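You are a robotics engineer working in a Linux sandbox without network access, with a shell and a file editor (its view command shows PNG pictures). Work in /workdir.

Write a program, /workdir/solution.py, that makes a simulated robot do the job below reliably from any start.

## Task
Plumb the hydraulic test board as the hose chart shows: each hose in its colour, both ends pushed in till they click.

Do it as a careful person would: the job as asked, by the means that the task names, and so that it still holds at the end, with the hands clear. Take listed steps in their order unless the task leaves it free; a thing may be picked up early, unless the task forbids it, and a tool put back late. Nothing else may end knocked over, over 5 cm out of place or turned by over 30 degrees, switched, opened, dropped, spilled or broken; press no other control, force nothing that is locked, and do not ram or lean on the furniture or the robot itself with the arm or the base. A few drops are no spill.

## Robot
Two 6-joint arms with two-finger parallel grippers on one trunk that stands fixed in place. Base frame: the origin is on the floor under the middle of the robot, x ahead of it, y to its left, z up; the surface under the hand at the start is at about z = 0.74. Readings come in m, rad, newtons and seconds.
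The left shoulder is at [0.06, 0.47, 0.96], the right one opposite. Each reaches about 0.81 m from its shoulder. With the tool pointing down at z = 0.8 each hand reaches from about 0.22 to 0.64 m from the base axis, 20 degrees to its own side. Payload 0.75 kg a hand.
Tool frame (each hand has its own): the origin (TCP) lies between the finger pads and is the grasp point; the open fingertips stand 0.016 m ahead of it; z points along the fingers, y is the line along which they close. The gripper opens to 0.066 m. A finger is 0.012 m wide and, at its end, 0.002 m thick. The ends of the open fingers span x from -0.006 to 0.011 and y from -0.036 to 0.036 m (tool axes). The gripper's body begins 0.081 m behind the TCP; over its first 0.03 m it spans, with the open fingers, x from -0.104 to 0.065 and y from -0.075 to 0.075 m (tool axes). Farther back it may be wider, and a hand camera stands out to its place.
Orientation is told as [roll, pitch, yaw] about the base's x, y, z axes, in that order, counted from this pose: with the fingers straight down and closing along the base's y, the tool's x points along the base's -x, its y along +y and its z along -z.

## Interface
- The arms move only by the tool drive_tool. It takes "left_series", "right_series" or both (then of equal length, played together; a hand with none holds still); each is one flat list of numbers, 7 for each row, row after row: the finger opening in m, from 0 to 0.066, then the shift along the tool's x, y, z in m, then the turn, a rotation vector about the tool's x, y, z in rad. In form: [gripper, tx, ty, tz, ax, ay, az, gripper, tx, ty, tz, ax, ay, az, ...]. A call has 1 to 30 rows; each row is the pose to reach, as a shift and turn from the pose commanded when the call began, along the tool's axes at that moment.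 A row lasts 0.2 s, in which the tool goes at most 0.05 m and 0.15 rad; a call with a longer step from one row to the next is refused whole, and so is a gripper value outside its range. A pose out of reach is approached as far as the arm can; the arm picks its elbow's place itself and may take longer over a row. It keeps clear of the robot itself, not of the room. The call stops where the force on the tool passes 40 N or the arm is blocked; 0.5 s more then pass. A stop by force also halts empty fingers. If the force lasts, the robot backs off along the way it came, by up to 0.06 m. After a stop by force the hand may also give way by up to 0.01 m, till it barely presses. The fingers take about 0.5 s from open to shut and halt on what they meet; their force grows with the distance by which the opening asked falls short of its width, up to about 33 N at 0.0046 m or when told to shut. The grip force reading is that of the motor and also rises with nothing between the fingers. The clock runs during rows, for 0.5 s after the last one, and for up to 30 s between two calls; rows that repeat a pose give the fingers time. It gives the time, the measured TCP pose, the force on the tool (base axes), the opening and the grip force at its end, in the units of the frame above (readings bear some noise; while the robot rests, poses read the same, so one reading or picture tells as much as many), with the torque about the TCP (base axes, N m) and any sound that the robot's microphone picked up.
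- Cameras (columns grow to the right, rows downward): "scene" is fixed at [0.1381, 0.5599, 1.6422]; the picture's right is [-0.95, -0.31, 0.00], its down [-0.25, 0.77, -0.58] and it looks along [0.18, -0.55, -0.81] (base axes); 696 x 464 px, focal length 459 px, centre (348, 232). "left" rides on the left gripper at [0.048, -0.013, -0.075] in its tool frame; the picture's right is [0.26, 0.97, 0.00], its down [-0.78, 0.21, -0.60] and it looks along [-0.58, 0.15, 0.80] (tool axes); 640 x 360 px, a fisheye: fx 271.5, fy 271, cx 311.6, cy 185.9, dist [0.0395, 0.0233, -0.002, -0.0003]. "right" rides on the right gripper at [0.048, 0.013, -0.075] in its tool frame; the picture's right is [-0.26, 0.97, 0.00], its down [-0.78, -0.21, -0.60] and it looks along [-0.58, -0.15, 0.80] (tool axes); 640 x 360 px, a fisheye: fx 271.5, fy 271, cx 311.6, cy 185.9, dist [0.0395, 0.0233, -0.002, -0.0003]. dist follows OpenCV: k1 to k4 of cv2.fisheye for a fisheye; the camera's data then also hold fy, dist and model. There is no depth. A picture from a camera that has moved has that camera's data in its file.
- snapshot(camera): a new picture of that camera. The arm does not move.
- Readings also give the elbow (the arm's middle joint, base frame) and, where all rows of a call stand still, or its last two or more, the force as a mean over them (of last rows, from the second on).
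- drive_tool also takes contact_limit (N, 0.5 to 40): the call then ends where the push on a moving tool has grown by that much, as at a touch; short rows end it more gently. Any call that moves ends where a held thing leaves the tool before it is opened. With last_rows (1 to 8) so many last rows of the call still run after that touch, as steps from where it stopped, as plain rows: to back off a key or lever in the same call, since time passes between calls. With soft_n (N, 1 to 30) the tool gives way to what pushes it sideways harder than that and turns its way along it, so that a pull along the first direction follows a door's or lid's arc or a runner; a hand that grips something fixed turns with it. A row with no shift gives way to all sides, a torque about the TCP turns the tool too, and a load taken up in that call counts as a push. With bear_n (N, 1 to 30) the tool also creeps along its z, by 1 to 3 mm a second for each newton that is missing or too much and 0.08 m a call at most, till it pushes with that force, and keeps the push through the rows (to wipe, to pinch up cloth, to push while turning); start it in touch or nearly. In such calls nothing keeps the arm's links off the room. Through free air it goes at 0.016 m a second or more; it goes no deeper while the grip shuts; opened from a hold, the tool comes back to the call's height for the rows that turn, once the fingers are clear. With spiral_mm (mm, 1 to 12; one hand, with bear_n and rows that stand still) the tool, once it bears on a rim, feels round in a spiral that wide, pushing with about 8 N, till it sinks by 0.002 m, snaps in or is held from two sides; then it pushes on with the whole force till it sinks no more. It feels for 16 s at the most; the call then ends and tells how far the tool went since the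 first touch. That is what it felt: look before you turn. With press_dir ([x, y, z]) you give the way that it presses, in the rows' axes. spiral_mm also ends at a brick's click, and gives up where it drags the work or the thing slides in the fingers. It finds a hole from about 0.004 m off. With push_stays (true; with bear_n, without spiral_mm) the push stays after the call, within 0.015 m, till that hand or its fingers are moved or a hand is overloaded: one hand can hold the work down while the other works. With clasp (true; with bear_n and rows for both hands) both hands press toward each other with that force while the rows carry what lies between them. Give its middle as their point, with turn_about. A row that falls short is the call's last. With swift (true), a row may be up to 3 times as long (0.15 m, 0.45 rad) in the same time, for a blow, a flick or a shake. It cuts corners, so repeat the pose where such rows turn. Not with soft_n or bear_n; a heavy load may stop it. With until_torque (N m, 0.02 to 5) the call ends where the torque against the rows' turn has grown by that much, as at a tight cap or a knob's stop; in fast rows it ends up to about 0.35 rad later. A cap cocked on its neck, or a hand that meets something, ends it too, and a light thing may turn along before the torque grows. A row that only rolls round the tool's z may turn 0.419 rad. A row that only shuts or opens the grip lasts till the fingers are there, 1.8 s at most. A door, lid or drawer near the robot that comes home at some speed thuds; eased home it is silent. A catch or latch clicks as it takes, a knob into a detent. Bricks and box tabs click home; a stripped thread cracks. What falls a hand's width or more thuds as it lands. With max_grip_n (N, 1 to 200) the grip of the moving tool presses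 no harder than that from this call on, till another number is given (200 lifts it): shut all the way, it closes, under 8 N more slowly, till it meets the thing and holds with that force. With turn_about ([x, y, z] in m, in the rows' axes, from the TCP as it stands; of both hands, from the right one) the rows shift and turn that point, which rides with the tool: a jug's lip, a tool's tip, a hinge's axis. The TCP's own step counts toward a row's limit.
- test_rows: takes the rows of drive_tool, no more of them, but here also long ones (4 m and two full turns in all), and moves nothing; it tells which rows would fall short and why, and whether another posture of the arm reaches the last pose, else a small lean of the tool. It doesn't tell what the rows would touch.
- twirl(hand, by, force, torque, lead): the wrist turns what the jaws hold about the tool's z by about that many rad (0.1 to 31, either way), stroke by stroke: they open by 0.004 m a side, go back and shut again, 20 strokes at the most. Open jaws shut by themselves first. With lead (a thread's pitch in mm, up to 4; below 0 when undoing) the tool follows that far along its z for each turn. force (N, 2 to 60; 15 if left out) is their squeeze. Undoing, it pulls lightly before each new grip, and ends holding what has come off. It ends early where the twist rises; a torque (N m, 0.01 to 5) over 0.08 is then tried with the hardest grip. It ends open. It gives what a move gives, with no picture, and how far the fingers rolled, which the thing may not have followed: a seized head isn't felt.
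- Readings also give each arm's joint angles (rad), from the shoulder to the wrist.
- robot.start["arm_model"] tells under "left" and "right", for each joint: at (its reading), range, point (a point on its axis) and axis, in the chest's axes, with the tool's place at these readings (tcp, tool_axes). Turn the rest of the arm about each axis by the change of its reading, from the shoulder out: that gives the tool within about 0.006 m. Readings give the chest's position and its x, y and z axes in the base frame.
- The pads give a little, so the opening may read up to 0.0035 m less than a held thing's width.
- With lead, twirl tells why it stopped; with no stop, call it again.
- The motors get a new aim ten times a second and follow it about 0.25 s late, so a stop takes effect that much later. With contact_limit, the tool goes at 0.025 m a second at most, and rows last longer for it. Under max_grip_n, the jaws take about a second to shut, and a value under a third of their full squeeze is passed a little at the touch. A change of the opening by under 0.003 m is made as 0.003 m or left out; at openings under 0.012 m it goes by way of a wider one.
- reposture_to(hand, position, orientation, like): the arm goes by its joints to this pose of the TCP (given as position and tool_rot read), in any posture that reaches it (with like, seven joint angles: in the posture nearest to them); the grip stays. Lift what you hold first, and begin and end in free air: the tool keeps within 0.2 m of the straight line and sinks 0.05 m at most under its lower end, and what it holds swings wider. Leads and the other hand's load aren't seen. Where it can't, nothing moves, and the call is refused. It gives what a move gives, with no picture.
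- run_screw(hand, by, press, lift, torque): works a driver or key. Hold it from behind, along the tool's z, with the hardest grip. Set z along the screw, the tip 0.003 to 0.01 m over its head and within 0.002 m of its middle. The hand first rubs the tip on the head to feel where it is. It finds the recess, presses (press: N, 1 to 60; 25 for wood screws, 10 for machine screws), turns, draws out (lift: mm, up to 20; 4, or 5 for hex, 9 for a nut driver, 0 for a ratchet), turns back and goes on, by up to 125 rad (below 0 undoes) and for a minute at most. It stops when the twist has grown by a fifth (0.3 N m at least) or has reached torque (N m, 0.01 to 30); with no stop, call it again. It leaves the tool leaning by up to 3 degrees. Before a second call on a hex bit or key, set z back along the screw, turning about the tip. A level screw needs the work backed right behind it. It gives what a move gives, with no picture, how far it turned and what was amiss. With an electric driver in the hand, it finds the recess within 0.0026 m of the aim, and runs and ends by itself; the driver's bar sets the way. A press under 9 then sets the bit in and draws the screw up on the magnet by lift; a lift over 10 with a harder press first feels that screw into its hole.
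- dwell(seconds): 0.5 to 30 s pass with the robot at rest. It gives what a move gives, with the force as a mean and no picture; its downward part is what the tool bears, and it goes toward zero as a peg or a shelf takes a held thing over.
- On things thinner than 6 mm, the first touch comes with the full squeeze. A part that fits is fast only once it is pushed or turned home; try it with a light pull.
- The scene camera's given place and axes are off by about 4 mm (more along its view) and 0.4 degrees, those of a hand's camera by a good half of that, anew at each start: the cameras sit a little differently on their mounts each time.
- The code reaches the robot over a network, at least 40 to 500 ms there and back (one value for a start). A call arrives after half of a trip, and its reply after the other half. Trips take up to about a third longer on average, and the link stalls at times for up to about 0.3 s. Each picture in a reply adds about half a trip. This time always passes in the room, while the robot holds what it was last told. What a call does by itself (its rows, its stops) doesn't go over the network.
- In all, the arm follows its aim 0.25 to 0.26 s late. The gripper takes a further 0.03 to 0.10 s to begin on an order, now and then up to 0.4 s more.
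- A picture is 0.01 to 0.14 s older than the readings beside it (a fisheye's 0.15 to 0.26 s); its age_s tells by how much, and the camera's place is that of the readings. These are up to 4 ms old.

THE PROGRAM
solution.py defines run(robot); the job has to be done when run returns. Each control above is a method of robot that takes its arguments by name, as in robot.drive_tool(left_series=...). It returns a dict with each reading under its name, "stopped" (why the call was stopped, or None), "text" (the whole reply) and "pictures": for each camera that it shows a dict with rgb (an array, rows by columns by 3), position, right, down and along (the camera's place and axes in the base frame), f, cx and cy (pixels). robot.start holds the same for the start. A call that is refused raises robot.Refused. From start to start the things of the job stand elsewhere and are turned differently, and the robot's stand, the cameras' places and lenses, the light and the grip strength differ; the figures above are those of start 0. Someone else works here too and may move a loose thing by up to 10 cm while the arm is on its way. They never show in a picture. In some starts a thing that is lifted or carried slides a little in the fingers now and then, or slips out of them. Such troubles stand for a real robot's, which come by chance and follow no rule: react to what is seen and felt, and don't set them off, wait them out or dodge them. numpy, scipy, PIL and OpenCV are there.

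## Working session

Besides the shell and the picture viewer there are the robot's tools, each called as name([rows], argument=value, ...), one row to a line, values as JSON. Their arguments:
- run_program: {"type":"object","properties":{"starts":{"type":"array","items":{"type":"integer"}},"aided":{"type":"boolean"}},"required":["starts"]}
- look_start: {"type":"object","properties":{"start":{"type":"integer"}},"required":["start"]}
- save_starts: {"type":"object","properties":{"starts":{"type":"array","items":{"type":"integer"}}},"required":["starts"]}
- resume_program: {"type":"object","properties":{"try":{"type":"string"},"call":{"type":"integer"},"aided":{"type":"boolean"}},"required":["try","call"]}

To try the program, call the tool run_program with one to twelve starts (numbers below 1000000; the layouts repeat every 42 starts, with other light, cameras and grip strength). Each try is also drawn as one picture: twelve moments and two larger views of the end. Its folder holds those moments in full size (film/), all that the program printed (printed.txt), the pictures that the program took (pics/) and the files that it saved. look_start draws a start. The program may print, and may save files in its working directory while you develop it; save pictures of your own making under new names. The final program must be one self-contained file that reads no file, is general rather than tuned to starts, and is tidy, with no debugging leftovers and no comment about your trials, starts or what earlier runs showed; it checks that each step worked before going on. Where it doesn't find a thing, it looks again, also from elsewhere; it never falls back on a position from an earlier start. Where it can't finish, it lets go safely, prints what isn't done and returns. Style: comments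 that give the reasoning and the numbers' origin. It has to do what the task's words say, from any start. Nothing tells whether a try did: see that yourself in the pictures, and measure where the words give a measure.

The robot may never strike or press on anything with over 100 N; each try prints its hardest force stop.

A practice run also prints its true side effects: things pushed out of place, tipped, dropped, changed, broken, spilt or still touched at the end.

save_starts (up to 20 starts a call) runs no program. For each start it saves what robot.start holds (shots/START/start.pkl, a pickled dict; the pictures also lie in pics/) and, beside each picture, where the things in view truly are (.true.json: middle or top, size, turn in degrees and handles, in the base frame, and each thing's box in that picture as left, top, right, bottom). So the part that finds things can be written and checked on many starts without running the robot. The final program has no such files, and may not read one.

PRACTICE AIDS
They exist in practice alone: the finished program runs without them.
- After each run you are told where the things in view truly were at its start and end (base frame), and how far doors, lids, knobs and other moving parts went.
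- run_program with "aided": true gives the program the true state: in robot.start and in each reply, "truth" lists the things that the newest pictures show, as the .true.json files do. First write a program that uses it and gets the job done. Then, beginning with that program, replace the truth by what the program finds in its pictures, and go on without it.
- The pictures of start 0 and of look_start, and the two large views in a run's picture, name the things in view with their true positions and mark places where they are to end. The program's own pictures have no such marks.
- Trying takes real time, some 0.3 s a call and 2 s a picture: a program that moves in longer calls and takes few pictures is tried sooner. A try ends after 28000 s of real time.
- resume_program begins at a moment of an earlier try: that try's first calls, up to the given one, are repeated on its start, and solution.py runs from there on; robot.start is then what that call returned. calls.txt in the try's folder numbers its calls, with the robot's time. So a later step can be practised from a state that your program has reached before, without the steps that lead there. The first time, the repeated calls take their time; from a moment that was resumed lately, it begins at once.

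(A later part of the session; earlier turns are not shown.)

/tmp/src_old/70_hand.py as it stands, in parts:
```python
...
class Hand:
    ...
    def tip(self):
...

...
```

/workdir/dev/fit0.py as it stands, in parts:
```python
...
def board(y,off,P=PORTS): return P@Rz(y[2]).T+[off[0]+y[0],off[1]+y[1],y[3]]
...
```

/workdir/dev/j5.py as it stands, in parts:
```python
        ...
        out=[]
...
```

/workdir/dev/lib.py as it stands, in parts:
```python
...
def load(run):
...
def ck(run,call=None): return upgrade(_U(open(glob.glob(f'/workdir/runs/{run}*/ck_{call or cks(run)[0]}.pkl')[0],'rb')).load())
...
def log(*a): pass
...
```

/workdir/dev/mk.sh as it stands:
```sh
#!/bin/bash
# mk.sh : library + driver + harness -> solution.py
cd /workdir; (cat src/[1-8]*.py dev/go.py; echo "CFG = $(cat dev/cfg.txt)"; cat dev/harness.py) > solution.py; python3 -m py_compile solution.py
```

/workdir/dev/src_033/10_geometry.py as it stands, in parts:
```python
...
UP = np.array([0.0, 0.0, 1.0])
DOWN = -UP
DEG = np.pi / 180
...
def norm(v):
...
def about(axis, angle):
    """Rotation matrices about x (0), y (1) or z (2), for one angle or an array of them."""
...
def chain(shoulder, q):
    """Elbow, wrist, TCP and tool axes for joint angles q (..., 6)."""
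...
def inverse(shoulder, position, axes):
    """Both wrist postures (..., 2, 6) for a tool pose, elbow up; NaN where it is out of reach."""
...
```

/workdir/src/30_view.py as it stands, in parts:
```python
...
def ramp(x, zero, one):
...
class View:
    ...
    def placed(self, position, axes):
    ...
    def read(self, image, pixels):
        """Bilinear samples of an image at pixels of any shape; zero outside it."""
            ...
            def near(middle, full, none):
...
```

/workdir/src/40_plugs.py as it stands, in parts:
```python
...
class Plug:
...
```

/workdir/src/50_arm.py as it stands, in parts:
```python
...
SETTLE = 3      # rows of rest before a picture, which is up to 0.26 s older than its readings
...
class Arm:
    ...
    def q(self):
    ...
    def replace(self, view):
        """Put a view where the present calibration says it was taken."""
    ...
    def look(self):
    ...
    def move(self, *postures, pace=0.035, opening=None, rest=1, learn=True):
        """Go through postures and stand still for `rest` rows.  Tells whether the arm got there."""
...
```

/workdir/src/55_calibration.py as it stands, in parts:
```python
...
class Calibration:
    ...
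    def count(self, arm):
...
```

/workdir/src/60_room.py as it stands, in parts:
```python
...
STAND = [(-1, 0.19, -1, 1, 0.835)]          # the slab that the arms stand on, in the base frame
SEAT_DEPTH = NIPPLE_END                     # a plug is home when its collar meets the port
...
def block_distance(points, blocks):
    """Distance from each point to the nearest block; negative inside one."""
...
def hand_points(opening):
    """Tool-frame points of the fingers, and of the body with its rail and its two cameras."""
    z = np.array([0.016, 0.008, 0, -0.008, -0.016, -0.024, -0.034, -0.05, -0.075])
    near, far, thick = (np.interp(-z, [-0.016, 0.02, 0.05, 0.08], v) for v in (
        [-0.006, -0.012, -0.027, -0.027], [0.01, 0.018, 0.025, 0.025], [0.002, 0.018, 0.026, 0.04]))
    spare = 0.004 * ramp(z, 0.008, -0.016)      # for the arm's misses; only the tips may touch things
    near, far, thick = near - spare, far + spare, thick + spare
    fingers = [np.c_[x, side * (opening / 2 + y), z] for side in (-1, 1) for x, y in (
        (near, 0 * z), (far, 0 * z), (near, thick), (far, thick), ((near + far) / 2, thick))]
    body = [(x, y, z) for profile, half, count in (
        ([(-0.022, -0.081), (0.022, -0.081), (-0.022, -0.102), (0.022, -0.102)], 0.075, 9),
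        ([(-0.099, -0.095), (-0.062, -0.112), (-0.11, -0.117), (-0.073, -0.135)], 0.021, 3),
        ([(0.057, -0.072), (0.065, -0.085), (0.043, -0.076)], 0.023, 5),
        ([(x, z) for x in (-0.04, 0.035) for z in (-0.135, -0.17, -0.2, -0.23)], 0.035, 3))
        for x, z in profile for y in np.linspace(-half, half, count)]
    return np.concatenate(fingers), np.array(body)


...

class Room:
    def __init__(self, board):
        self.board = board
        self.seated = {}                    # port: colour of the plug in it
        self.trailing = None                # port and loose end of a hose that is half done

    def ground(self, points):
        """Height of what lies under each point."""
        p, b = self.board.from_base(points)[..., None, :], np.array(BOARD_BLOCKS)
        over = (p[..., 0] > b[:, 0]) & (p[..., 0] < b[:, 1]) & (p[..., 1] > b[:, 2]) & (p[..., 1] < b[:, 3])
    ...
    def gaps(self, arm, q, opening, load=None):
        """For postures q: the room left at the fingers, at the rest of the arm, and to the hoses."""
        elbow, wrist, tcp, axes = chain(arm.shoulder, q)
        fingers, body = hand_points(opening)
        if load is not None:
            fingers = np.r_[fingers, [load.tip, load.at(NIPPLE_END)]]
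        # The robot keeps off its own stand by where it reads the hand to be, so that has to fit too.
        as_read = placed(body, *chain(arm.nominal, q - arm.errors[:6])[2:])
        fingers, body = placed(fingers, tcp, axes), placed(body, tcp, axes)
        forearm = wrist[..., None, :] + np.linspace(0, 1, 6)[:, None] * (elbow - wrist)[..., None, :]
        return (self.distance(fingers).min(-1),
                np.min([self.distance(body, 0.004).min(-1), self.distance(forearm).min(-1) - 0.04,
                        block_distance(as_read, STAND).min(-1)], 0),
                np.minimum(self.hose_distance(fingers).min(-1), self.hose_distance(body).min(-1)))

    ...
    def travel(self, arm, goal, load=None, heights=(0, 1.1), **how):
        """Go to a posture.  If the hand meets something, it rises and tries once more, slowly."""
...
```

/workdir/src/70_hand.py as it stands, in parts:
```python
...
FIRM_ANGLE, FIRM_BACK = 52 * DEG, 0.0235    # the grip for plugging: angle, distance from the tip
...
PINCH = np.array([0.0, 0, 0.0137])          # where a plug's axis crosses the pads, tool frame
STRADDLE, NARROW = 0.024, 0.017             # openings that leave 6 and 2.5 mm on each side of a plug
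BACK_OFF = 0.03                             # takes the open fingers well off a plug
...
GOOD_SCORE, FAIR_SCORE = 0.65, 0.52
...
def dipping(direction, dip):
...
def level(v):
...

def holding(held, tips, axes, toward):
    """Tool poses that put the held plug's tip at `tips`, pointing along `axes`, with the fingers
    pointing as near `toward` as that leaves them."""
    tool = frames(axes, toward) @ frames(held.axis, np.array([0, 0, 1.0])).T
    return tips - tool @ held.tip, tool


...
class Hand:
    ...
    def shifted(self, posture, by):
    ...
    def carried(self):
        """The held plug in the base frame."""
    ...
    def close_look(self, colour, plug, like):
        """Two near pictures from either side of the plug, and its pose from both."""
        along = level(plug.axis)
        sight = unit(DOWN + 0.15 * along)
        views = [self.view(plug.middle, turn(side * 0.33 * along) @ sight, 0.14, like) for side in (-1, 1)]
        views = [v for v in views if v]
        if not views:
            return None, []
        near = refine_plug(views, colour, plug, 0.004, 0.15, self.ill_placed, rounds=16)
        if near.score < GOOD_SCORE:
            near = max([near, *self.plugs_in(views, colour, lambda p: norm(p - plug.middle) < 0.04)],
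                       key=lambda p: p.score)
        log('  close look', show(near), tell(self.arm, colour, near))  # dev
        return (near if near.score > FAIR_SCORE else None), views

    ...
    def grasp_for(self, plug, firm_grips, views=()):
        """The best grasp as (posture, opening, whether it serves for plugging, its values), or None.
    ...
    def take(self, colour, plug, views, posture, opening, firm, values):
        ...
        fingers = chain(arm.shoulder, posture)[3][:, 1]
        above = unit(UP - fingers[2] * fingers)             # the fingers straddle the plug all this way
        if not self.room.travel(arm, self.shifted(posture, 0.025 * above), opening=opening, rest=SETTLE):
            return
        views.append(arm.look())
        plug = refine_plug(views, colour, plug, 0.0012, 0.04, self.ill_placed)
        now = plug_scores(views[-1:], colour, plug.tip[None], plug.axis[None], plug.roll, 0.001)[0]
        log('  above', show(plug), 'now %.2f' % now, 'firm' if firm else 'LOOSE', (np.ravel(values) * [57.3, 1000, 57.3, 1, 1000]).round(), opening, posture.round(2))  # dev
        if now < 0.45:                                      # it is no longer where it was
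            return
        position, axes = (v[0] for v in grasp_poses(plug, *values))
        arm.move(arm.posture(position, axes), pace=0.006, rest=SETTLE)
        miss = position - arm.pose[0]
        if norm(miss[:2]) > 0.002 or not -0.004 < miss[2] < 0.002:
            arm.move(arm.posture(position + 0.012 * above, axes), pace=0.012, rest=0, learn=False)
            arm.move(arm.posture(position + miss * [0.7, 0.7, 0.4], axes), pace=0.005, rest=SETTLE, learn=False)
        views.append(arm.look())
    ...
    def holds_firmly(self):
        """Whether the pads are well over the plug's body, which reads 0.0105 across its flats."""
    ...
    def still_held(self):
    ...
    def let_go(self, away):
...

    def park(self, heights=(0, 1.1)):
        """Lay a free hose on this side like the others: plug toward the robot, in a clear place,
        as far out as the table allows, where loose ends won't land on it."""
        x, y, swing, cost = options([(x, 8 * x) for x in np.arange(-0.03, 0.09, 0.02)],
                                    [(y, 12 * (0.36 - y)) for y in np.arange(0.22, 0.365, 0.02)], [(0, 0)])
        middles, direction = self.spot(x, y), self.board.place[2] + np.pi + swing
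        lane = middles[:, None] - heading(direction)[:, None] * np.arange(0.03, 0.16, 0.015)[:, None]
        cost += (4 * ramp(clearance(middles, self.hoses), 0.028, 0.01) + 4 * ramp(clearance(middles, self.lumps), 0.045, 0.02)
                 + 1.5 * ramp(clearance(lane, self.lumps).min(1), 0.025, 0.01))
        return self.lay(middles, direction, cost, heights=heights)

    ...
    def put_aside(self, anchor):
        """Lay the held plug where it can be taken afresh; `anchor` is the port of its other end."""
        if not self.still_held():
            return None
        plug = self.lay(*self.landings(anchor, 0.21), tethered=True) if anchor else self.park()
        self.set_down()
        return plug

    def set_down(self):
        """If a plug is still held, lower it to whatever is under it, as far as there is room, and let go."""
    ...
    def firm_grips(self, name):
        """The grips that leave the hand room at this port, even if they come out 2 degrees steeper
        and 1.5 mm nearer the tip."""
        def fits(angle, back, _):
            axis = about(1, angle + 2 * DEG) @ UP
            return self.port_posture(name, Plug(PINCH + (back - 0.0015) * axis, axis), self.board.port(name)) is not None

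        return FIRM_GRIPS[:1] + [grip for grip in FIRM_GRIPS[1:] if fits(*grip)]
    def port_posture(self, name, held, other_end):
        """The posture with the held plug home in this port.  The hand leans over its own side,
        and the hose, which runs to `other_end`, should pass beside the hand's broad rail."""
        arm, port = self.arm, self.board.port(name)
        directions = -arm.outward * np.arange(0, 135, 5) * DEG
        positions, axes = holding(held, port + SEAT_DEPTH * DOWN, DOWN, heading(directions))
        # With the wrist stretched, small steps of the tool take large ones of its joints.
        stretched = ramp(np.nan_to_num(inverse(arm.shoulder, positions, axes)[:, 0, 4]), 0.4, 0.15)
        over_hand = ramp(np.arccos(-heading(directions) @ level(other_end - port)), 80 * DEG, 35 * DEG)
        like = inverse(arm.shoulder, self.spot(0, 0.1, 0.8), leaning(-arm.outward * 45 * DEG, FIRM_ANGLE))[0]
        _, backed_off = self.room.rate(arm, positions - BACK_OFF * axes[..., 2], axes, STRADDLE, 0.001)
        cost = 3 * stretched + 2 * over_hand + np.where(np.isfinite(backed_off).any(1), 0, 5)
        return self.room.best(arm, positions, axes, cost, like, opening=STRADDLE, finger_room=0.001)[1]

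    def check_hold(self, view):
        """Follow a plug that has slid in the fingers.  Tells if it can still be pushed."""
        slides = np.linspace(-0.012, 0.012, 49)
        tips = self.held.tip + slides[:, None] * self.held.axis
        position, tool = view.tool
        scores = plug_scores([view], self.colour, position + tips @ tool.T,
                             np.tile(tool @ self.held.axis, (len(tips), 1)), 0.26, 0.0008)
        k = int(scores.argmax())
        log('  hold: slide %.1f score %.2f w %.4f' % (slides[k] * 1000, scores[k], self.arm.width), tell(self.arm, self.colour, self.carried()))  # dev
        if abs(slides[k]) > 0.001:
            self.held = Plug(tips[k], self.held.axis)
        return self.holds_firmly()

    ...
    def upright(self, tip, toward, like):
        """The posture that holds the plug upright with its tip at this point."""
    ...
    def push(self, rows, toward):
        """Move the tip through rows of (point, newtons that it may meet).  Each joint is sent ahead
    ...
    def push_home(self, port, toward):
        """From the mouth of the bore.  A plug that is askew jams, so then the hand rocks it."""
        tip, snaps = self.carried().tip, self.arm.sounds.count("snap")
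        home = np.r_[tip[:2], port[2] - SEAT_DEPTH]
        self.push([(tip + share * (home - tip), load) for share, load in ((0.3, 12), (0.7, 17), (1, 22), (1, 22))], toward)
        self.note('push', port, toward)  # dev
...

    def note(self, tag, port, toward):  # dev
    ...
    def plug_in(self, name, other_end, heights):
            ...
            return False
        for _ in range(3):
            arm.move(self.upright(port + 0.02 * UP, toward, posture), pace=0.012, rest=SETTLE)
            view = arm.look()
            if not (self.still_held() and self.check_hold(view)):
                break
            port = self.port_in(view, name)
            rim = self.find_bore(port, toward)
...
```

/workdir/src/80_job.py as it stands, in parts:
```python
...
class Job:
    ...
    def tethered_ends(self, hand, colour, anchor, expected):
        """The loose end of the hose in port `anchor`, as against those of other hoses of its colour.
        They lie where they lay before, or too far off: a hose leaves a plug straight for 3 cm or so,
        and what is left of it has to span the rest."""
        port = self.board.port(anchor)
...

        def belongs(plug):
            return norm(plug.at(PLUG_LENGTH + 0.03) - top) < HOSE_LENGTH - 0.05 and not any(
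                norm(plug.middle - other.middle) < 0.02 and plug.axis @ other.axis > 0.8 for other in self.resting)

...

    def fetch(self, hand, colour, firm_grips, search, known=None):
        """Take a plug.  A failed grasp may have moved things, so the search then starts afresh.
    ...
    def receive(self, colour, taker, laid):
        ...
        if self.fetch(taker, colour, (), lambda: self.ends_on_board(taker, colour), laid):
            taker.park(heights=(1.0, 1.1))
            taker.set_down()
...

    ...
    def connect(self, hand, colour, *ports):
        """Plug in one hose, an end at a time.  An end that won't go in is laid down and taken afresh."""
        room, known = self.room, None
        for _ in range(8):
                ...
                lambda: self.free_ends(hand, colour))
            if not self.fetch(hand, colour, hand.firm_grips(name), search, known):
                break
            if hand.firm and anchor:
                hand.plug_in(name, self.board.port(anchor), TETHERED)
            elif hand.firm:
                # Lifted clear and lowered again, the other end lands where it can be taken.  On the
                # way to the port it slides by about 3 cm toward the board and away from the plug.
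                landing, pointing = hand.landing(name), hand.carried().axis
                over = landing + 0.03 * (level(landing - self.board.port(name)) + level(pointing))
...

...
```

```bash
cd /workdir; awk '$1>=364 && $1<=392' runs/035_start8/log.txt | cut -c1-260; grep -A3 "receive white" runs/03[345]*/log.txt | grep "close\|above" | cut -c1-200;  grep -h -A9 "receive white" runs/03[345]*/log.txt | grep "above" | cut -c1-200; cat > dev/m7.py <<'E'
from lib import *
L=pickle.load(open('/workdir/runs/035_start8/log.pkl','rb')); job=ck('035_start8',355); a=job.hands[0].arm; room=job.room
for k in range(368,384):
    n,kw,rep=L[k]
    if n=='snapshot' or isinstance(rep,str): continue
    a.note(rep); f,body=hand_points(a.width); P=placed(body,*chain(a.nominal,a.read)[2:]); d=block_distance(P,STAND); i=d.argmin()
    el,wr,tcp,R=chain(a.nominal,a.read)
    print(k,n,a.read.round(2),'gap %.4f'%d[i],body[i],P[i].round(3),'wrist',wr.round(3),[l[60:220] for l in rep['text'].split('\n') if 'reach' in l])
E
cd dev; python3 m7.py
```

```text
366 710s   picked mid [0.3164 0.1862 0.7464] az 86 dip -1 s 0.75 [true [-1.4 -0.2 -0.4] dip 0] miss [-0.5 -1.6 -0.3] theta 62.5 back 22.1 n 2.1 y -0.9 w 0.0122
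367 711s   landing [0.37  0.14  0.746]
368 714s   dangle mid [0.3803 0.2976 0.9687] az 86 dip 20 s 1.00 [-0.57  0.1   1.72  0.12  1.39  1.05]
368 714s   port 1 az -10 [-1.34  0.88  1.49  1.48  0.96 -2.24]
371 721s   hold: slide 0.0 score 0.48 w 0.0122 [true [-3.3 -0.7 -0.2] dip 89]
371 721s   rings 3 [0.5 0.9 0.2]
372 724s SHORT left hand out of reach, approached as far as the arm can: row 10 (row 10: the arm would meet the robot's body; short by 0.005 m and 0.017 rad) | left joints allow a turn about the tool's z of: [2.094,
373 725s   tap    tip 0.4 -6.2 0.9 [-1.   0.2  0.7]
374 728s   tap    tip 0.2 0.4 -3.0 [-0.9  3.2 12.8]
375 728s SHORT left hand out of reach, approached as far as the arm can: row 1 (row 1: the arm would meet the robot's body; short by 0.006 m and 0.017 rad) | left joints allow a turn about the tool's z of: [5.236, -
376 729s   push   tip 0.0 0.3 -4.0 [0.7 2.  0.8]
377 730s SHORT left hand out of reach, approached as far as the arm can: row 1 (row 1: the arm would meet the robot's body; short by 0.005 m and 0.0 rad) | left joints allow a turn about the tool's z of: [2.094, -0.
378 731s   rock   tip 0.1 0.3 -4.1 [-0.1 -0.1  0.9]
379 732s SHORT left hand out of reach, approached as far as the arm can: row 1 (row 1: the arm would meet the robot's body; short by 0.004 m and 0.0 rad) | left joints allow a turn about the tool's z of: [2.269, -0.
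380 732s   rock   tip 0.1 0.3 -4.1 [-1.1  2.9  1.5]
383 736s   hold: slide 0.0 score 0.50 w 0.0122 [true [-3.2 -1.2  0.1] dip 89]
383 736s   rings 3 [0.5 1.  0. ]
384 738s SHORT left hand out of reach, approached as far as the arm can: row 10 (row 10: the arm would meet the robot's body; short by 0.003 m and 0.0 rad) | left joints allow a turn about the tool's z of: [2.094, -
385 739s   tap    tip 1.0 -6.7 1.2 [ 0.2 -2.   0.1]
386 742s   tap    tip 0.0 0.2 -2.8 [-1.   5.6 13.5]
387 743s SHORT left hand out of reach, approached as far as the arm can: row 1 (row 1: the arm would meet the robot's body; short by 0.005 m and 0.017 rad) | left joints allow a turn about the tool's z of: [5.236, -
388 744s   push   tip -0.1 0.0 -4.2 [ 0.2 -3.8 -1.4]
389 744s SHORT left hand out of reach, approached as far as the arm can: row 1 (row 1: the arm would meet the robot's body; short by 0.005 m and 0.0 rad) | left joints allow a turn about the tool's z of: [2.094, -0.
390 745s   rock   tip -0.1 0.1 -4.2 [ 0.3 -2.3 -2.3]
391 746s SHORT left hand out of reach, approached as far as the arm can: row 1 (row 1: the arm would meet the robot's body; short by 0.005 m and 0.0 rad) | left joints allow a turn about the tool's z of: [0.0, -0.69
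392 747s   rock   tip -0.0 -0.1 -4.3 [ 0.3 -2.7 -0.8]
runs/033_start6/log.txt-61 146s   close look mid [ 0.3442 -0.0314  0.7848] az -92 dip 1 s 0.61 
runs/033_start6/log.txt-63 151s   above mid [ 0.3443 -0.0314  0.7848] az -90 dip 2 s 0.63 now 0.69 LOOSE [24. 90.  0.  0.  4.] 0.0240 [ 1.    0.79  1.24  0.01  1.09 -0.55]
runs/033_start7/log.txt-61 165s   close look mid [ 0.3385 -0.0186  0.7857] az -87 dip 10 s 0.62 
runs/033_start7/log.txt-63 172s   above mid [ 0.3384 -0.019   0.7861] az -89 dip 5 s 0.61 now 0.58 LOOSE [24. 90.  0.  1.  4.] 0.0240 [0.98 0.74 1.35 0.13 0.92 2.43]
runs/034_start10/log.txt-63 150s   close look mid [ 0.2994 -0.0257  0.785 ] az -92 dip 3 s 0.58 
runs/034_start10/log.txt-65 155s   above mid [ 0.2994 -0.0259  0.7858] az -91 dip 0 s 0.57 now 0.57 LOOSE [24. 90.  0.  0.  4.] 0.0240 [ 1.07  0.72  1.39  0.03  0.99 -0.47]
runs/034_start10/log.txt-240 562s   close look mid [0.6147 0.1525 0.7813] az -30 dip -37 s 0.40 
runs/034_start10/log.txt-328 768s   close look mid [0.6097 0.1828 0.7896] az -32 dip -21 s 0.37 
runs/034_start17/log.txt-61 149s   close look mid [0.3963 0.0052 0.7851] az -91 dip 6 s 0.66 
runs/034_start17/log.txt-63 154s   above mid [0.3962 0.0051 0.7852] az -92 dip 6 s 0.63 now 0.57 LOOSE [24. 90.  0.  1.  4.] 0.0240 [0.94 0.97 0.9  0.07 1.19 2.51]
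runs/035_start16/log.txt-60 133s   close look mid [ 0.3395 -0.0249  0.7855] az -87 dip 6 s 0.56 
runs/035_start16/log.txt-62 138s   above mid [ 0.3395 -0.025   0.7856] az -88 dip 3 s 0.55 now 0.51 LOOSE [90. 24.  0.  1.  4.] 0.0240 [0.99 0.75 1.31 0.07 1.   2.48]
runs/035_start8/log.txt-58 118s   close look mid [ 0.3447 -0.0244  0.7852] az -88 dip 7 s 0.57 
runs/035_start8/log.txt-60 123s   above mid [ 0.3447 -0.0245  0.7851] az -89 dip 6 s 0.56 now 0.54 LOOSE [90. 24.  0.  1.  4.] 0.0240 [0.98 0.75 1.32 0.09 0.97 2.47]
63 151s   above mid [ 0.3443 -0.0314  0.7848] az -90 dip 2 s 0.63 now 0.69 LOOSE [24. 90.  0.  0.  4.] 0.0240 [ 1.    0.79  1.24  0.01  1.09 -0.55]
63 172s   above mid [ 0.3384 -0.019   0.7861] az -89 dip 5 s 0.61 now 0.58 LOOSE [24. 90.  0.  1.  4.] 0.0240 [0.98 0.74 1.35 0.13 0.92 2.43]
65 155s   above mid [ 0.2994 -0.0259  0.7858] az -91 dip 0 s 0.57 now 0.57 LOOSE [24. 90.  0.  0.  4.] 0.0240 [ 1.07  0.72  1.39  0.03  0.99 -0.47]
63 154s   above mid [0.3962 0.0051 0.7852] az -92 dip 6 s 0.63 now 0.57 LOOSE [24. 90.  0.  1.  4.] 0.0240 [0.94 0.97 0.9  0.07 1.19 2.51]
62 138s   above mid [ 0.3395 -0.025   0.7856] az -88 dip 3 s 0.55 now 0.51 LOOSE [90. 24.  0.  1.  4.] 0.0240 [0.99 0.75 1.31 0.07 1.   2.48]
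60 123s   above mid [ 0.3447 -0.0245  0.7851] az -89 dip 6 s 0.56 now 0.54 LOOSE [90. 24.  0.  1.  4.] 0.0240 [0.98 0.75 1.32 0.09 0.97 2.47]
368 drive_tool [-1.03  0.76  1.59  0.36  1.24  0.48] gap 0.0423 [-0.022 -0.075 -0.102] [0.232 0.113 0.832] wrist [0.301 0.073 0.928] []
369 drive_tool [-1.03  0.69  1.6   0.35  1.3   0.49] gap 0.0439 [-0.022 -0.075 -0.081] [0.234 0.124 0.841] wrist [0.3   0.073 0.956] []
370 drive_tool [-0.59  0.11  1.71  0.16  1.4   1.06] gap 0.2500 [-0.022 -0.075 -0.081] [0.304 0.264 1.058] wrist [0.378 0.257 1.179] []
371 drive_tool [-1.36  0.76  1.51  1.45  0.98 -2.11] gap 0.0396 [ 0.065 -0.023 -0.085] [ 0.23  -0.035  0.833] wrist [0.161 0.001 0.942] []
372 drive_tool [-1.36  0.82  1.49  1.48  0.97 -2.16] gap 0.0220 [ 0.035 -0.035 -0.135] [ 0.196 -0.042  0.856] wrist [ 0.162 -0.001  0.917] []
374 drive_tool [-1.36  0.88  1.46  1.51  0.98 -2.2 ] gap 0.0048 [ 0.035 -0.035 -0.135] [ 0.195 -0.046  0.836] wrist [ 0.159 -0.004  0.896] ["w 10 (row 10: the arm would meet the robot's body; short by 0.005 m and 0.017 rad)"]
375 reposture_to [-1.37  0.88  1.46  1.51  0.98 -2.19] gap 0.0045 [ 0.035 -0.035 -0.135] [ 0.194 -0.047  0.836] wrist [ 0.159 -0.005  0.896] []
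376 drive_tool [-1.36  0.87  1.49  1.52  0.97 -2.22] gap 0.0059 [ 0.035 -0.035 -0.135] [ 0.196 -0.041  0.833] wrist [0.161 0.001 0.894] []
377 drive_tool [-1.36  0.87  1.49  1.52  0.97 -2.22] gap 0.0059 [ 0.035 -0.035 -0.135] [ 0.196 -0.04   0.833] wrist [0.161 0.002 0.894] ["w 1 (row 1: the arm would meet the robot's body; short by 0.006 m and 0.017 rad)"]
378 reposture_to [-1.36  0.87  1.49  1.52  0.97 -2.21] gap 0.0057 [ 0.035 -0.035 -0.135] [ 0.196 -0.041  0.833] wrist [0.161 0.001 0.894] []
379 drive_tool [-1.36  0.87  1.49  1.53  0.97 -2.22] gap 0.0059 [ 0.035 -0.035 -0.135] [ 0.196 -0.041  0.833] wrist [0.161 0.002 0.894] ["w 1 (row 1: the arm would meet the robot's body; short by 0.005 m and 0.0 rad)"]
380 reposture_to [-1.36  0.87  1.49  1.53  0.97 -2.21] gap 0.0056 [ 0.035 -0.035 -0.135] [ 0.196 -0.041  0.833] wrist [0.161 0.001 0.893] []
381 drive_tool [-1.36  0.87  1.49  1.52  0.97 -2.21] gap 0.0058 [ 0.035 -0.035 -0.135] [ 0.196 -0.041  0.833] wrist [0.161 0.001 0.893] ["w 1 (row 1: the arm would meet the robot's body; short by 0.004 m and 0.0 rad)"]
382 reposture_to [-1.36  0.87  1.49  1.53  0.97 -2.21] gap 0.0056 [ 0.035 -0.035 -0.135] [ 0.196 -0.041  0.833] wrist [0.161 0.001 0.893] []
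383 drive_tool [-1.36  0.85  1.5   1.51  0.97 -2.18] gap 0.0091 [ 0.035 -0.035 -0.135] [ 0.195 -0.04   0.842] wrist [0.16  0.002 0.904] []
```

```bash
cd /workdir; awk '$1>=540 && $1<=562' runs/035_start8/log.txt | cut -c1-300; python3 dev/pics.py 035_start8 v/a.png 3 0.8 544-562; grep -h " above " runs/03[345]*/log.txt | sed 's/.* s \([0-9.]*\) now \([0-9.]*\).*/\1 \2/' | awk '{print $2/$1, $1, $2}' | sort -n | head -8
```

```text
540 1008s DEVDROP 0.96 [0.176 0.117 0.851] w 0.0000
543 1010s LOST
543 1010s   ck
543 1010s == plug blue tank anchor T
547 1018s  loose end? []
549 1020s  loose end? ['mid [ 0.5957 -0.0406  0.7547] az 2 dip -4 s 0.59[true [-7.7  3.6  4.3] dip 5]', 'mid [0.4942 0.0664 0.7804] az -147 dip -15 s 0.36[true [  93.8 -103.4  -21.4] dip 5]', 'mid [0.5166 0.0186 0.7976] az -40 dip 41 s 0.30[true [ 71.4 -55.6 -38.6] dip 5]']
551 1023s  loose end? ['mid [ 0.4802 -0.0294  0.7869] az -132 dip 6 s 0.42[true [107.8  -7.6 -27.9] dip 5]', 'mid [ 0.4474 -0.0338  0.7845] az 83 dip 30 s 0.38[true [-97.4  42.8   4.5] dip 90]', 'mid [0.4795 0.0504 0.787 ] az -135 dip 1 s 0.33[true [-129.5  -41.4    2. ] dip 90]', 'mid [ 0.4131 -0.0
553 1028s  loose end? ['mid [0.5261 0.0119 0.7988] az -113 dip 53 s 0.38[true [ 61.9 -48.9 -39.8] dip 5]', 'mid [0.5083 0.0634 0.7804] az -121 dip 32 s 0.29[true [  79.7 -100.4  -21.4] dip 5]']
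555 1032s  loose end? ['mid [0.4699 0.0561 0.7951] az 80 dip 11 s 0.45[true [-119.9  -47.1   -6.1] dip 90]', 'mid [0.4639 0.0413 0.7982] az 92 dip 31 s 0.41[true [-113.9  -32.3   -9.2] dip 90]']
557 1037s  loose end? ['mid [ 0.5905 -0.0348  0.7615] az 2 dip -9 s 0.63[true [-2.5 -2.2 -2.5] dip 5]', 'mid [0.5214 0.0154 0.7919] az 42 dip 2 s 0.34[true [ 66.6 -52.4 -32.9] dip 5]', 'mid [0.5061 0.0636 0.7841] az -146 dip 34 s 0.30[true [  81.9 -100.6  -25.1] dip 5]']
560 1049s  loose end? ['mid [0.3592 0.0296 0.791 ] az 119 dip 4 s 0.40[true [ -9.2 -20.6  -2. ] dip 90]']
0.532258 0.62 0.33
0.742424 0.66 0.49
0.806452 0.62 0.50
0.894737 0.76 0.68
0.9 0.80 0.72
0.904762 0.63 0.57
0.904762 0.63 0.57
0.91358 0.81 0.74
```

View /workdir/v/a.png

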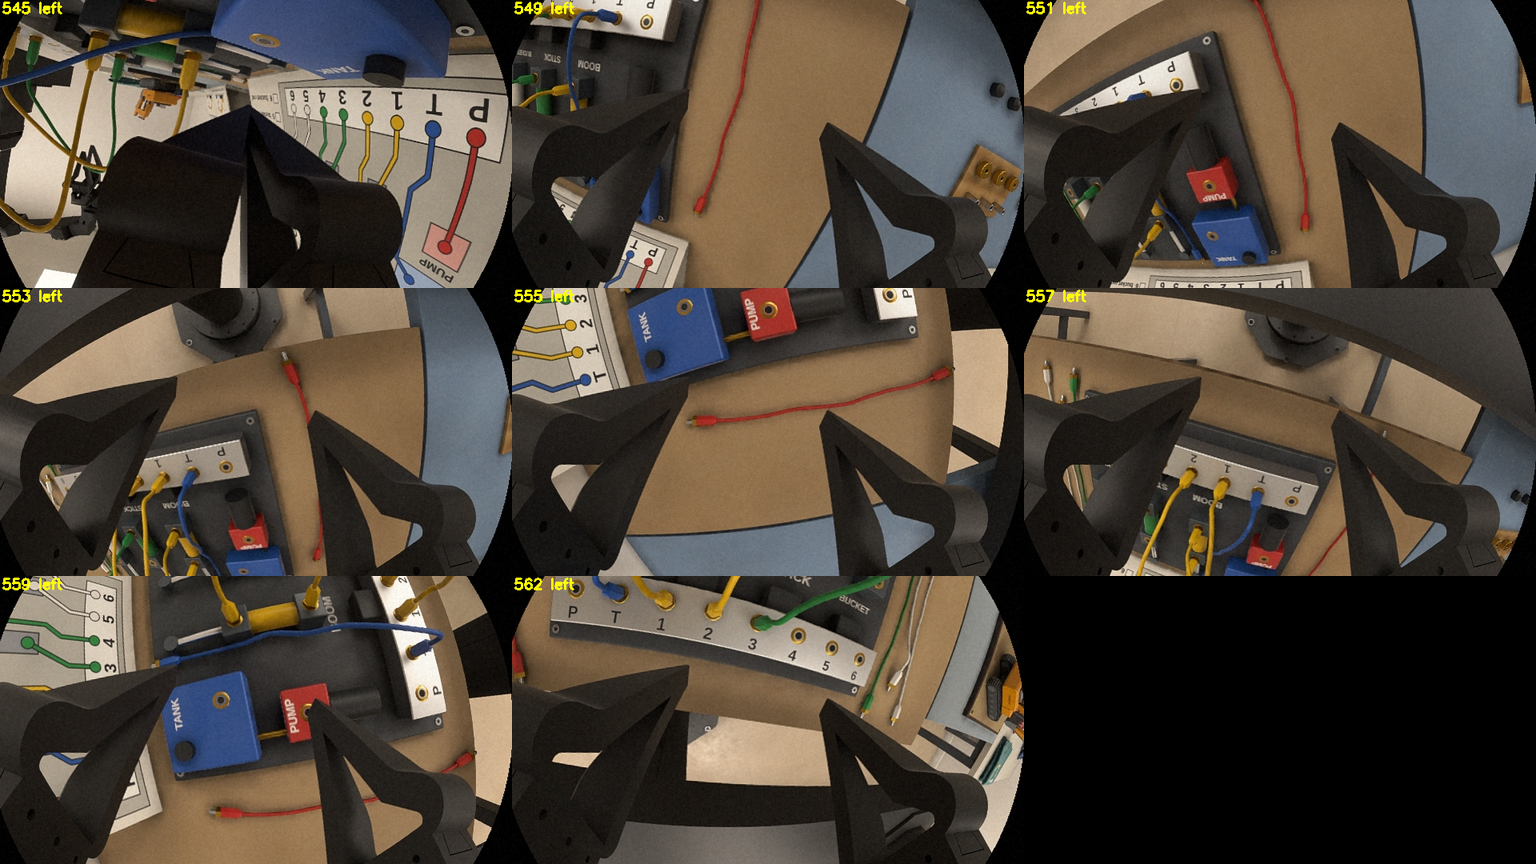

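```bash
cd /workdir; cat > dev/ed.py <<'E'
def sub(p,a,b,n=1):
    p={'G':'10_geometry','B':'20_board','V':'30_view','P':'40_plugs','A':'50_arm','C':'55_calibration','R':'60_room','H':'70_hand','J':'80_job'}.get(p,p); p=p if '/' in p else f'/workdir/src/{p}.py'
    s=open(p).read(); assert s.count(a)>=1,(p,a); assert n!=1 or s.count(a)==1,(p,a,s.count(a)); open(p,'w').write(s.replace(a,b))
E
cd dev; python3 - <<'E'
from ed import sub
sub('R','''        # The robot keeps off its own stand by where it reads the hand to be, so that has to fit too.
        as_read = placed(body, *chain(arm.nominal, q - arm.errors[:6])[2:])
''','')
sub('R','''                        block_distance(as_read, STAND).min(-1)], 0),''','''                        stand_gap(arm, q)], 0),''')
sub('R','''class Room:
''','''def stand_gap(arm, q, lower=0.0):
    """The robot keeps off its own stand by where it reads the hand to be, so that has to fit too."""
    _, _, tcp, axes = chain(arm.nominal, q - arm.errors[:6])
    return block_distance(placed(hand_points(0)[1], tcp + lower * DOWN, axes), STAND).min(-1)


class Room:
''')
sub('R','for z in (-0.135, -0.17, -0.2, -0.23)]','for z in (-0.135, -0.152, -0.17, -0.2, -0.23)]')
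sub('H','''        # With the wrist stretched, small steps of the tool take large ones of its joints.
        stretched = ramp(np.nan_to_num(inverse(arm.shoulder, positions, axes)[:, 0, 4]), 0.4, 0.15)
''','''        q = np.nan_to_num(inverse(arm.shoulder, positions, axes)[:, 0])
        # With the wrist stretched, small steps of the tool take large ones of its joints.
        stretched = ramp(q[:, 4], 0.4, 0.15)
''')
sub('H','''np.where(np.isfinite(backed_off).any(1), 0, 5)
''','''np.where(np.isfinite(backed_off).any(1), 0, 5)
        cost[stand_gap(arm, q, 0.018) < 0] = np.inf         # the push aims that much deeper than it gets
''')
sub('H','''        return (near if near.score > FAIR_SCORE else None), views''','''        # A white plug on the pale manifold scores as little as 0.54, but there it has just been laid.
        expected = plug.score == 1 and norm(near.middle - plug.middle) < 0.02
        return (near if near.score > FAIR_SCORE - 0.07 * expected else None), views''')
sub('H','if now < 0.45:                                      # it is no longer where it was','if now < 0.65 * plug.score:                         # it is no longer where it was')
sub('H','''    def park(self, heights=(0, 1.1)):
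        """Lay a free hose on this side like the others: plug toward the robot, in a clear place,
        as far out as the table allows, where loose ends won't land on it."""''','''    def park(self, outward, heights=(0, 1.1)):
        """Lay a free hose on this side like the others: plug toward the robot, in a clear place
        about that far out."""''')
sub('H','12 * (0.36 - y)','12 * abs(outward - y)')
sub('H','if anchor else self.park()','if anchor else self.park(0.29)')
sub('J','''            taker.park(heights=(1.0, 1.1))''','''            taker.park(0.36, heights=(1.0, 1.1))    # as far out as the table allows, clear of loose ends''')
sub('J','HOSE_LENGTH - 0.05 and','HOSE_LENGTH - 0.03 and')
sub('J','a hose leaves a plug straight for 3 cm or so,\n        and what is left of it has to span the rest."""','a hose leaves each plug straight before it bends,\n        and what is left of it has to span the rest."""')
sub('H','''    def check_hold(self, view):
        """Follow a plug that has slid in the fingers.  Tells if it can still be pushed."""''','''    def follow_slide(self, view):
        """Follow a plug that has slid in the fingers, and give how far it went."""''')
sub('H','''            self.held = Plug(tips[k], self.held.axis)
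        return self.holds_firmly()''','''            self.held = Plug(tips[k], self.held.axis)
        return abs(slides[k])''')
sub('H','''        for _ in range(3):
            arm.move(self.upright(port + 0.02 * UP, toward, posture), pace=0.012, rest=SETTLE)
            view = arm.look()
            if not (self.still_held() and self.check_hold(view)):
                break
''','''        # A plug that a push has shifted in the fingers is askew as well, and has to be taken afresh.
        for tolerated in (np.inf, 0.002):
            arm.move(self.upright(port + 0.02 * UP, toward, posture), pace=0.012, rest=SETTLE)
            view = arm.look()
            if not (self.still_held() and self.follow_slide(view) < tolerated and self.holds_firmly()):
                break
''')
sub('H','''        home = np.r_[tip[:2], port[2] - SEAT_DEPTH]
''','''        # Under load the hand veers forward, by 0.4 mm in a good push and 2 mm in one that jams.
        home = np.r_[tip[:2], port[2] - SEAT_DEPTH] - 0.0007 * toward
''')
sub('H','''        def fits(angle, back, _):
            axis = about(1, angle + 2 * DEG) @ UP
            return self.port_posture(name, Plug(PINCH + (back - 0.0015) * axis, axis), self.board.port(name)) is not None
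''','''        def fits(angle, back, _):
            return self.port_posture(name, gripped(angle + 2 * DEG, back - 0.0015), self.board.port(name)) is not None
''')
sub('H','''def holding(held''','''def gripped(angle, back):
    """A plug in the tool frame, as such a grip holds it."""
    axis = about(1, angle) @ UP
    return Plug(PINCH + back * axis, axis)


def holding(held''')
s=open('/workdir/src/70_hand.py').read()
s+='''
    def unplug(self, name):
        """Take the plug out of this port again.  True once it is in the fingers."""
        arm, port, grip = self.arm, self.board.port(name), gripped(FIRM_ANGLE, FIRM_BACK)
        colour, pops = self.room.seated.pop(name), arm.sounds.count("pop")
        posture = self.port_posture(name, grip, self.board.port("stick rod"))
        if posture is not None:
            fingers = chain(arm.shoulder, posture)[3][:, 2]
            if self.room.travel(arm, self.shifted(posture, -BACK_OFF * fingers), opening=STRADDLE):
                arm.move(posture, pace=0.005, rest=SETTLE)
                arm.grip(0)
                self.held, self.colour = grip, colour
                self.push([(port + mm / 1000 * UP, load) for mm, load in (
                    (-8, -8), (-6, -14), (-3, -20), (0, -20), (4, -20), (10, -10), (20, 0), (30, 0))], level(fingers))
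                log('  unplug', self.carried().tip - port, arm.width)  # dev
                if self.still_held() and arm.sounds.count("pop") > pops:
                    return True
                self.let_go(-fingers)
        self.room.seated[name] = colour
        return False
'''
open('/workdir/src/70_hand.py','w').write(s)
sub('J','''        """Plug in one hose, an end at a time.  An end that won't go in is laid down and taken afresh."""''',
'''        """Plug in one hose, an end at a time.  An end that won't go in is laid down and taken afresh.
        If the second end can't be got at, the hose is lifted out by the first, for a new start."""''')
sub('J','''            if not self.fetch(hand, colour, hand.firm_grips(name), search, known):
                break
            if hand.firm and anchor:''','''            if not self.fetch(hand, colour, hand.firm_grips(name), search, known):
                room.trailing = None
                if not (anchor and hand.unplug(anchor)):
                    break
                known = hand.park(0.29, heights=(1.0, 1.1))
                hand.set_down()
                continue
            if hand.firm and anchor:''')
E
cd ..; bash dev/mk.sh; cd dev; python3 j5.py; cat > m8.py <<'E'
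from lib import *
job=ck('035_start8',543); h=job.hands[0]; job.room.trailing=None
ax=dipping(np.array(2*DEG),np.array(5*DEG)); p=Plug(np.array([0.589,-0.037,0.759])+0.018*ax,ax)
g=h.grasp_for(p,h.firm_grips('tank')); print(g and (g[0].round(2),g[1:]))
E
python3 m8.py
```

```text
[0.29, -0.09, 0]
   3:-90/70 stick b:-95/70 2:-90/60 boom ro:-80/70 1:-90/60 boom ba:-95/60 T:-90/70 tank:-80/70 P:-100/70 pump:-85/70
   4:90/70 stick r:85/70 5:90/70 bucket :65/70 6:90/70 bucket :85/70
[0.29, 0.07, 0]
   3:-90/70 stick b:-100/70 2:-90/60 boom ro:-75/70 1:-90/60 boom ba:-95/60 T:-90/70 tank:-80/70 P:-90/70 pump:-85/70
   4:90/70 stick r:85/70 5:90/70 bucket :70/70 6:100/70 bucket :85/70
[0.35, 0, 0]
   3:-20/70 stick b:-95/70 2:-25/63 boom ro:-75/70 1:-15/63 boom ba:-95/60 T:-15/70 tank:-75/70 P:-15/70 pump:-85/70
   4:15/70 stick r:85/70 5:15/70 bucket :65/70 6:15/70 bucket :85/70
[0.41, -0.09, 0]
   3:-20/70 stick b:-60!/60 2:-25/70 boom ro:-65/70 1:-20/70 boom ba:-90/60 T:-15/70 tank:-75/70 P:-15/70 pump:-80/70
   4:15/70 stick r:85/70 5:15/70 bucket :60/70 6:15/70 bucket :85/70
[0.41, 0.07, 0]
   3:-20/70 stick b:-95/70 2:-25/70 boom ro:-75/70 1:-15/70 boom ba:-95/60 T:-15/70 tank:-75/70 P:-15/70 pump:-85/70
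   4:15/70 stick r:75/70 5:15/70 bucket :65/70 6:15/70 bucket :80/70
None
```

```bash
cd /workdir; cat dev/cfg.txt; cat dev/mk.sh; wc -l src/* dev/go.py; ls dev; ls runs | tail -8
```

```text
{'limit':2100,'drops':{8:0.2}}
#!/bin/bash
# mk.sh : library + driver + harness -> solution.py
cd /workdir; (cat src/[1-8]*.py dev/go.py; echo "CFG = $(cat dev/cfg.txt)"; cat dev/harness.py) > solution.py; python3 -m py_compile solution.py
  134 src/10_geometry.py
   44 src/20_board.py
  210 src/30_view.py
  166 src/40_plugs.py
  240 src/50_arm.py
   56 src/55_calibration.py
  159 src/60_room.py
  583 src/70_hand.py
  273 src/80_job.py
   25 dev/go.py
 1890 total
ba0.py
base0.py
bench.pkl
brief.sh
c1.py
c2.py
cal3.pkl
cfg.txt
e1.py
e2.py
e3.py
e4.py
e5.py
ed.py
fit0.py
fit1.py
geo.py
go.py
harness.py
j1.py
j2.py
j3.py
j4.py
j5.py
k1.py
k10.py
k2.py
k3.py
k4.py
k5.py
k6.py
k7.py
k8.py
k9.py
kin0.py
lib.py
m1.py
m2.py
m3.py
m4.py
m5.py
m6.py
m7.py
m8.py
mk.sh
mont.py
none.py
pics.py
queue.txt
res_board.pkl
res_close.pkl
res_look.pkl
res_loose.pkl
res_survey.pkl
ring0.py
src_033
t.py
t2.py
t3.py
t4.py
t5.py
trials.txt
x.py
x1.py
x2.py
x3.py
x3_spiral.py
x4.py
x5.py
x6.py
x7.py
x8.py
x9.py
xc.py
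xd.py
032_start1
032_start2
033_start6
033_start7
034_start10
034_start17
035_start16
035_start8
```

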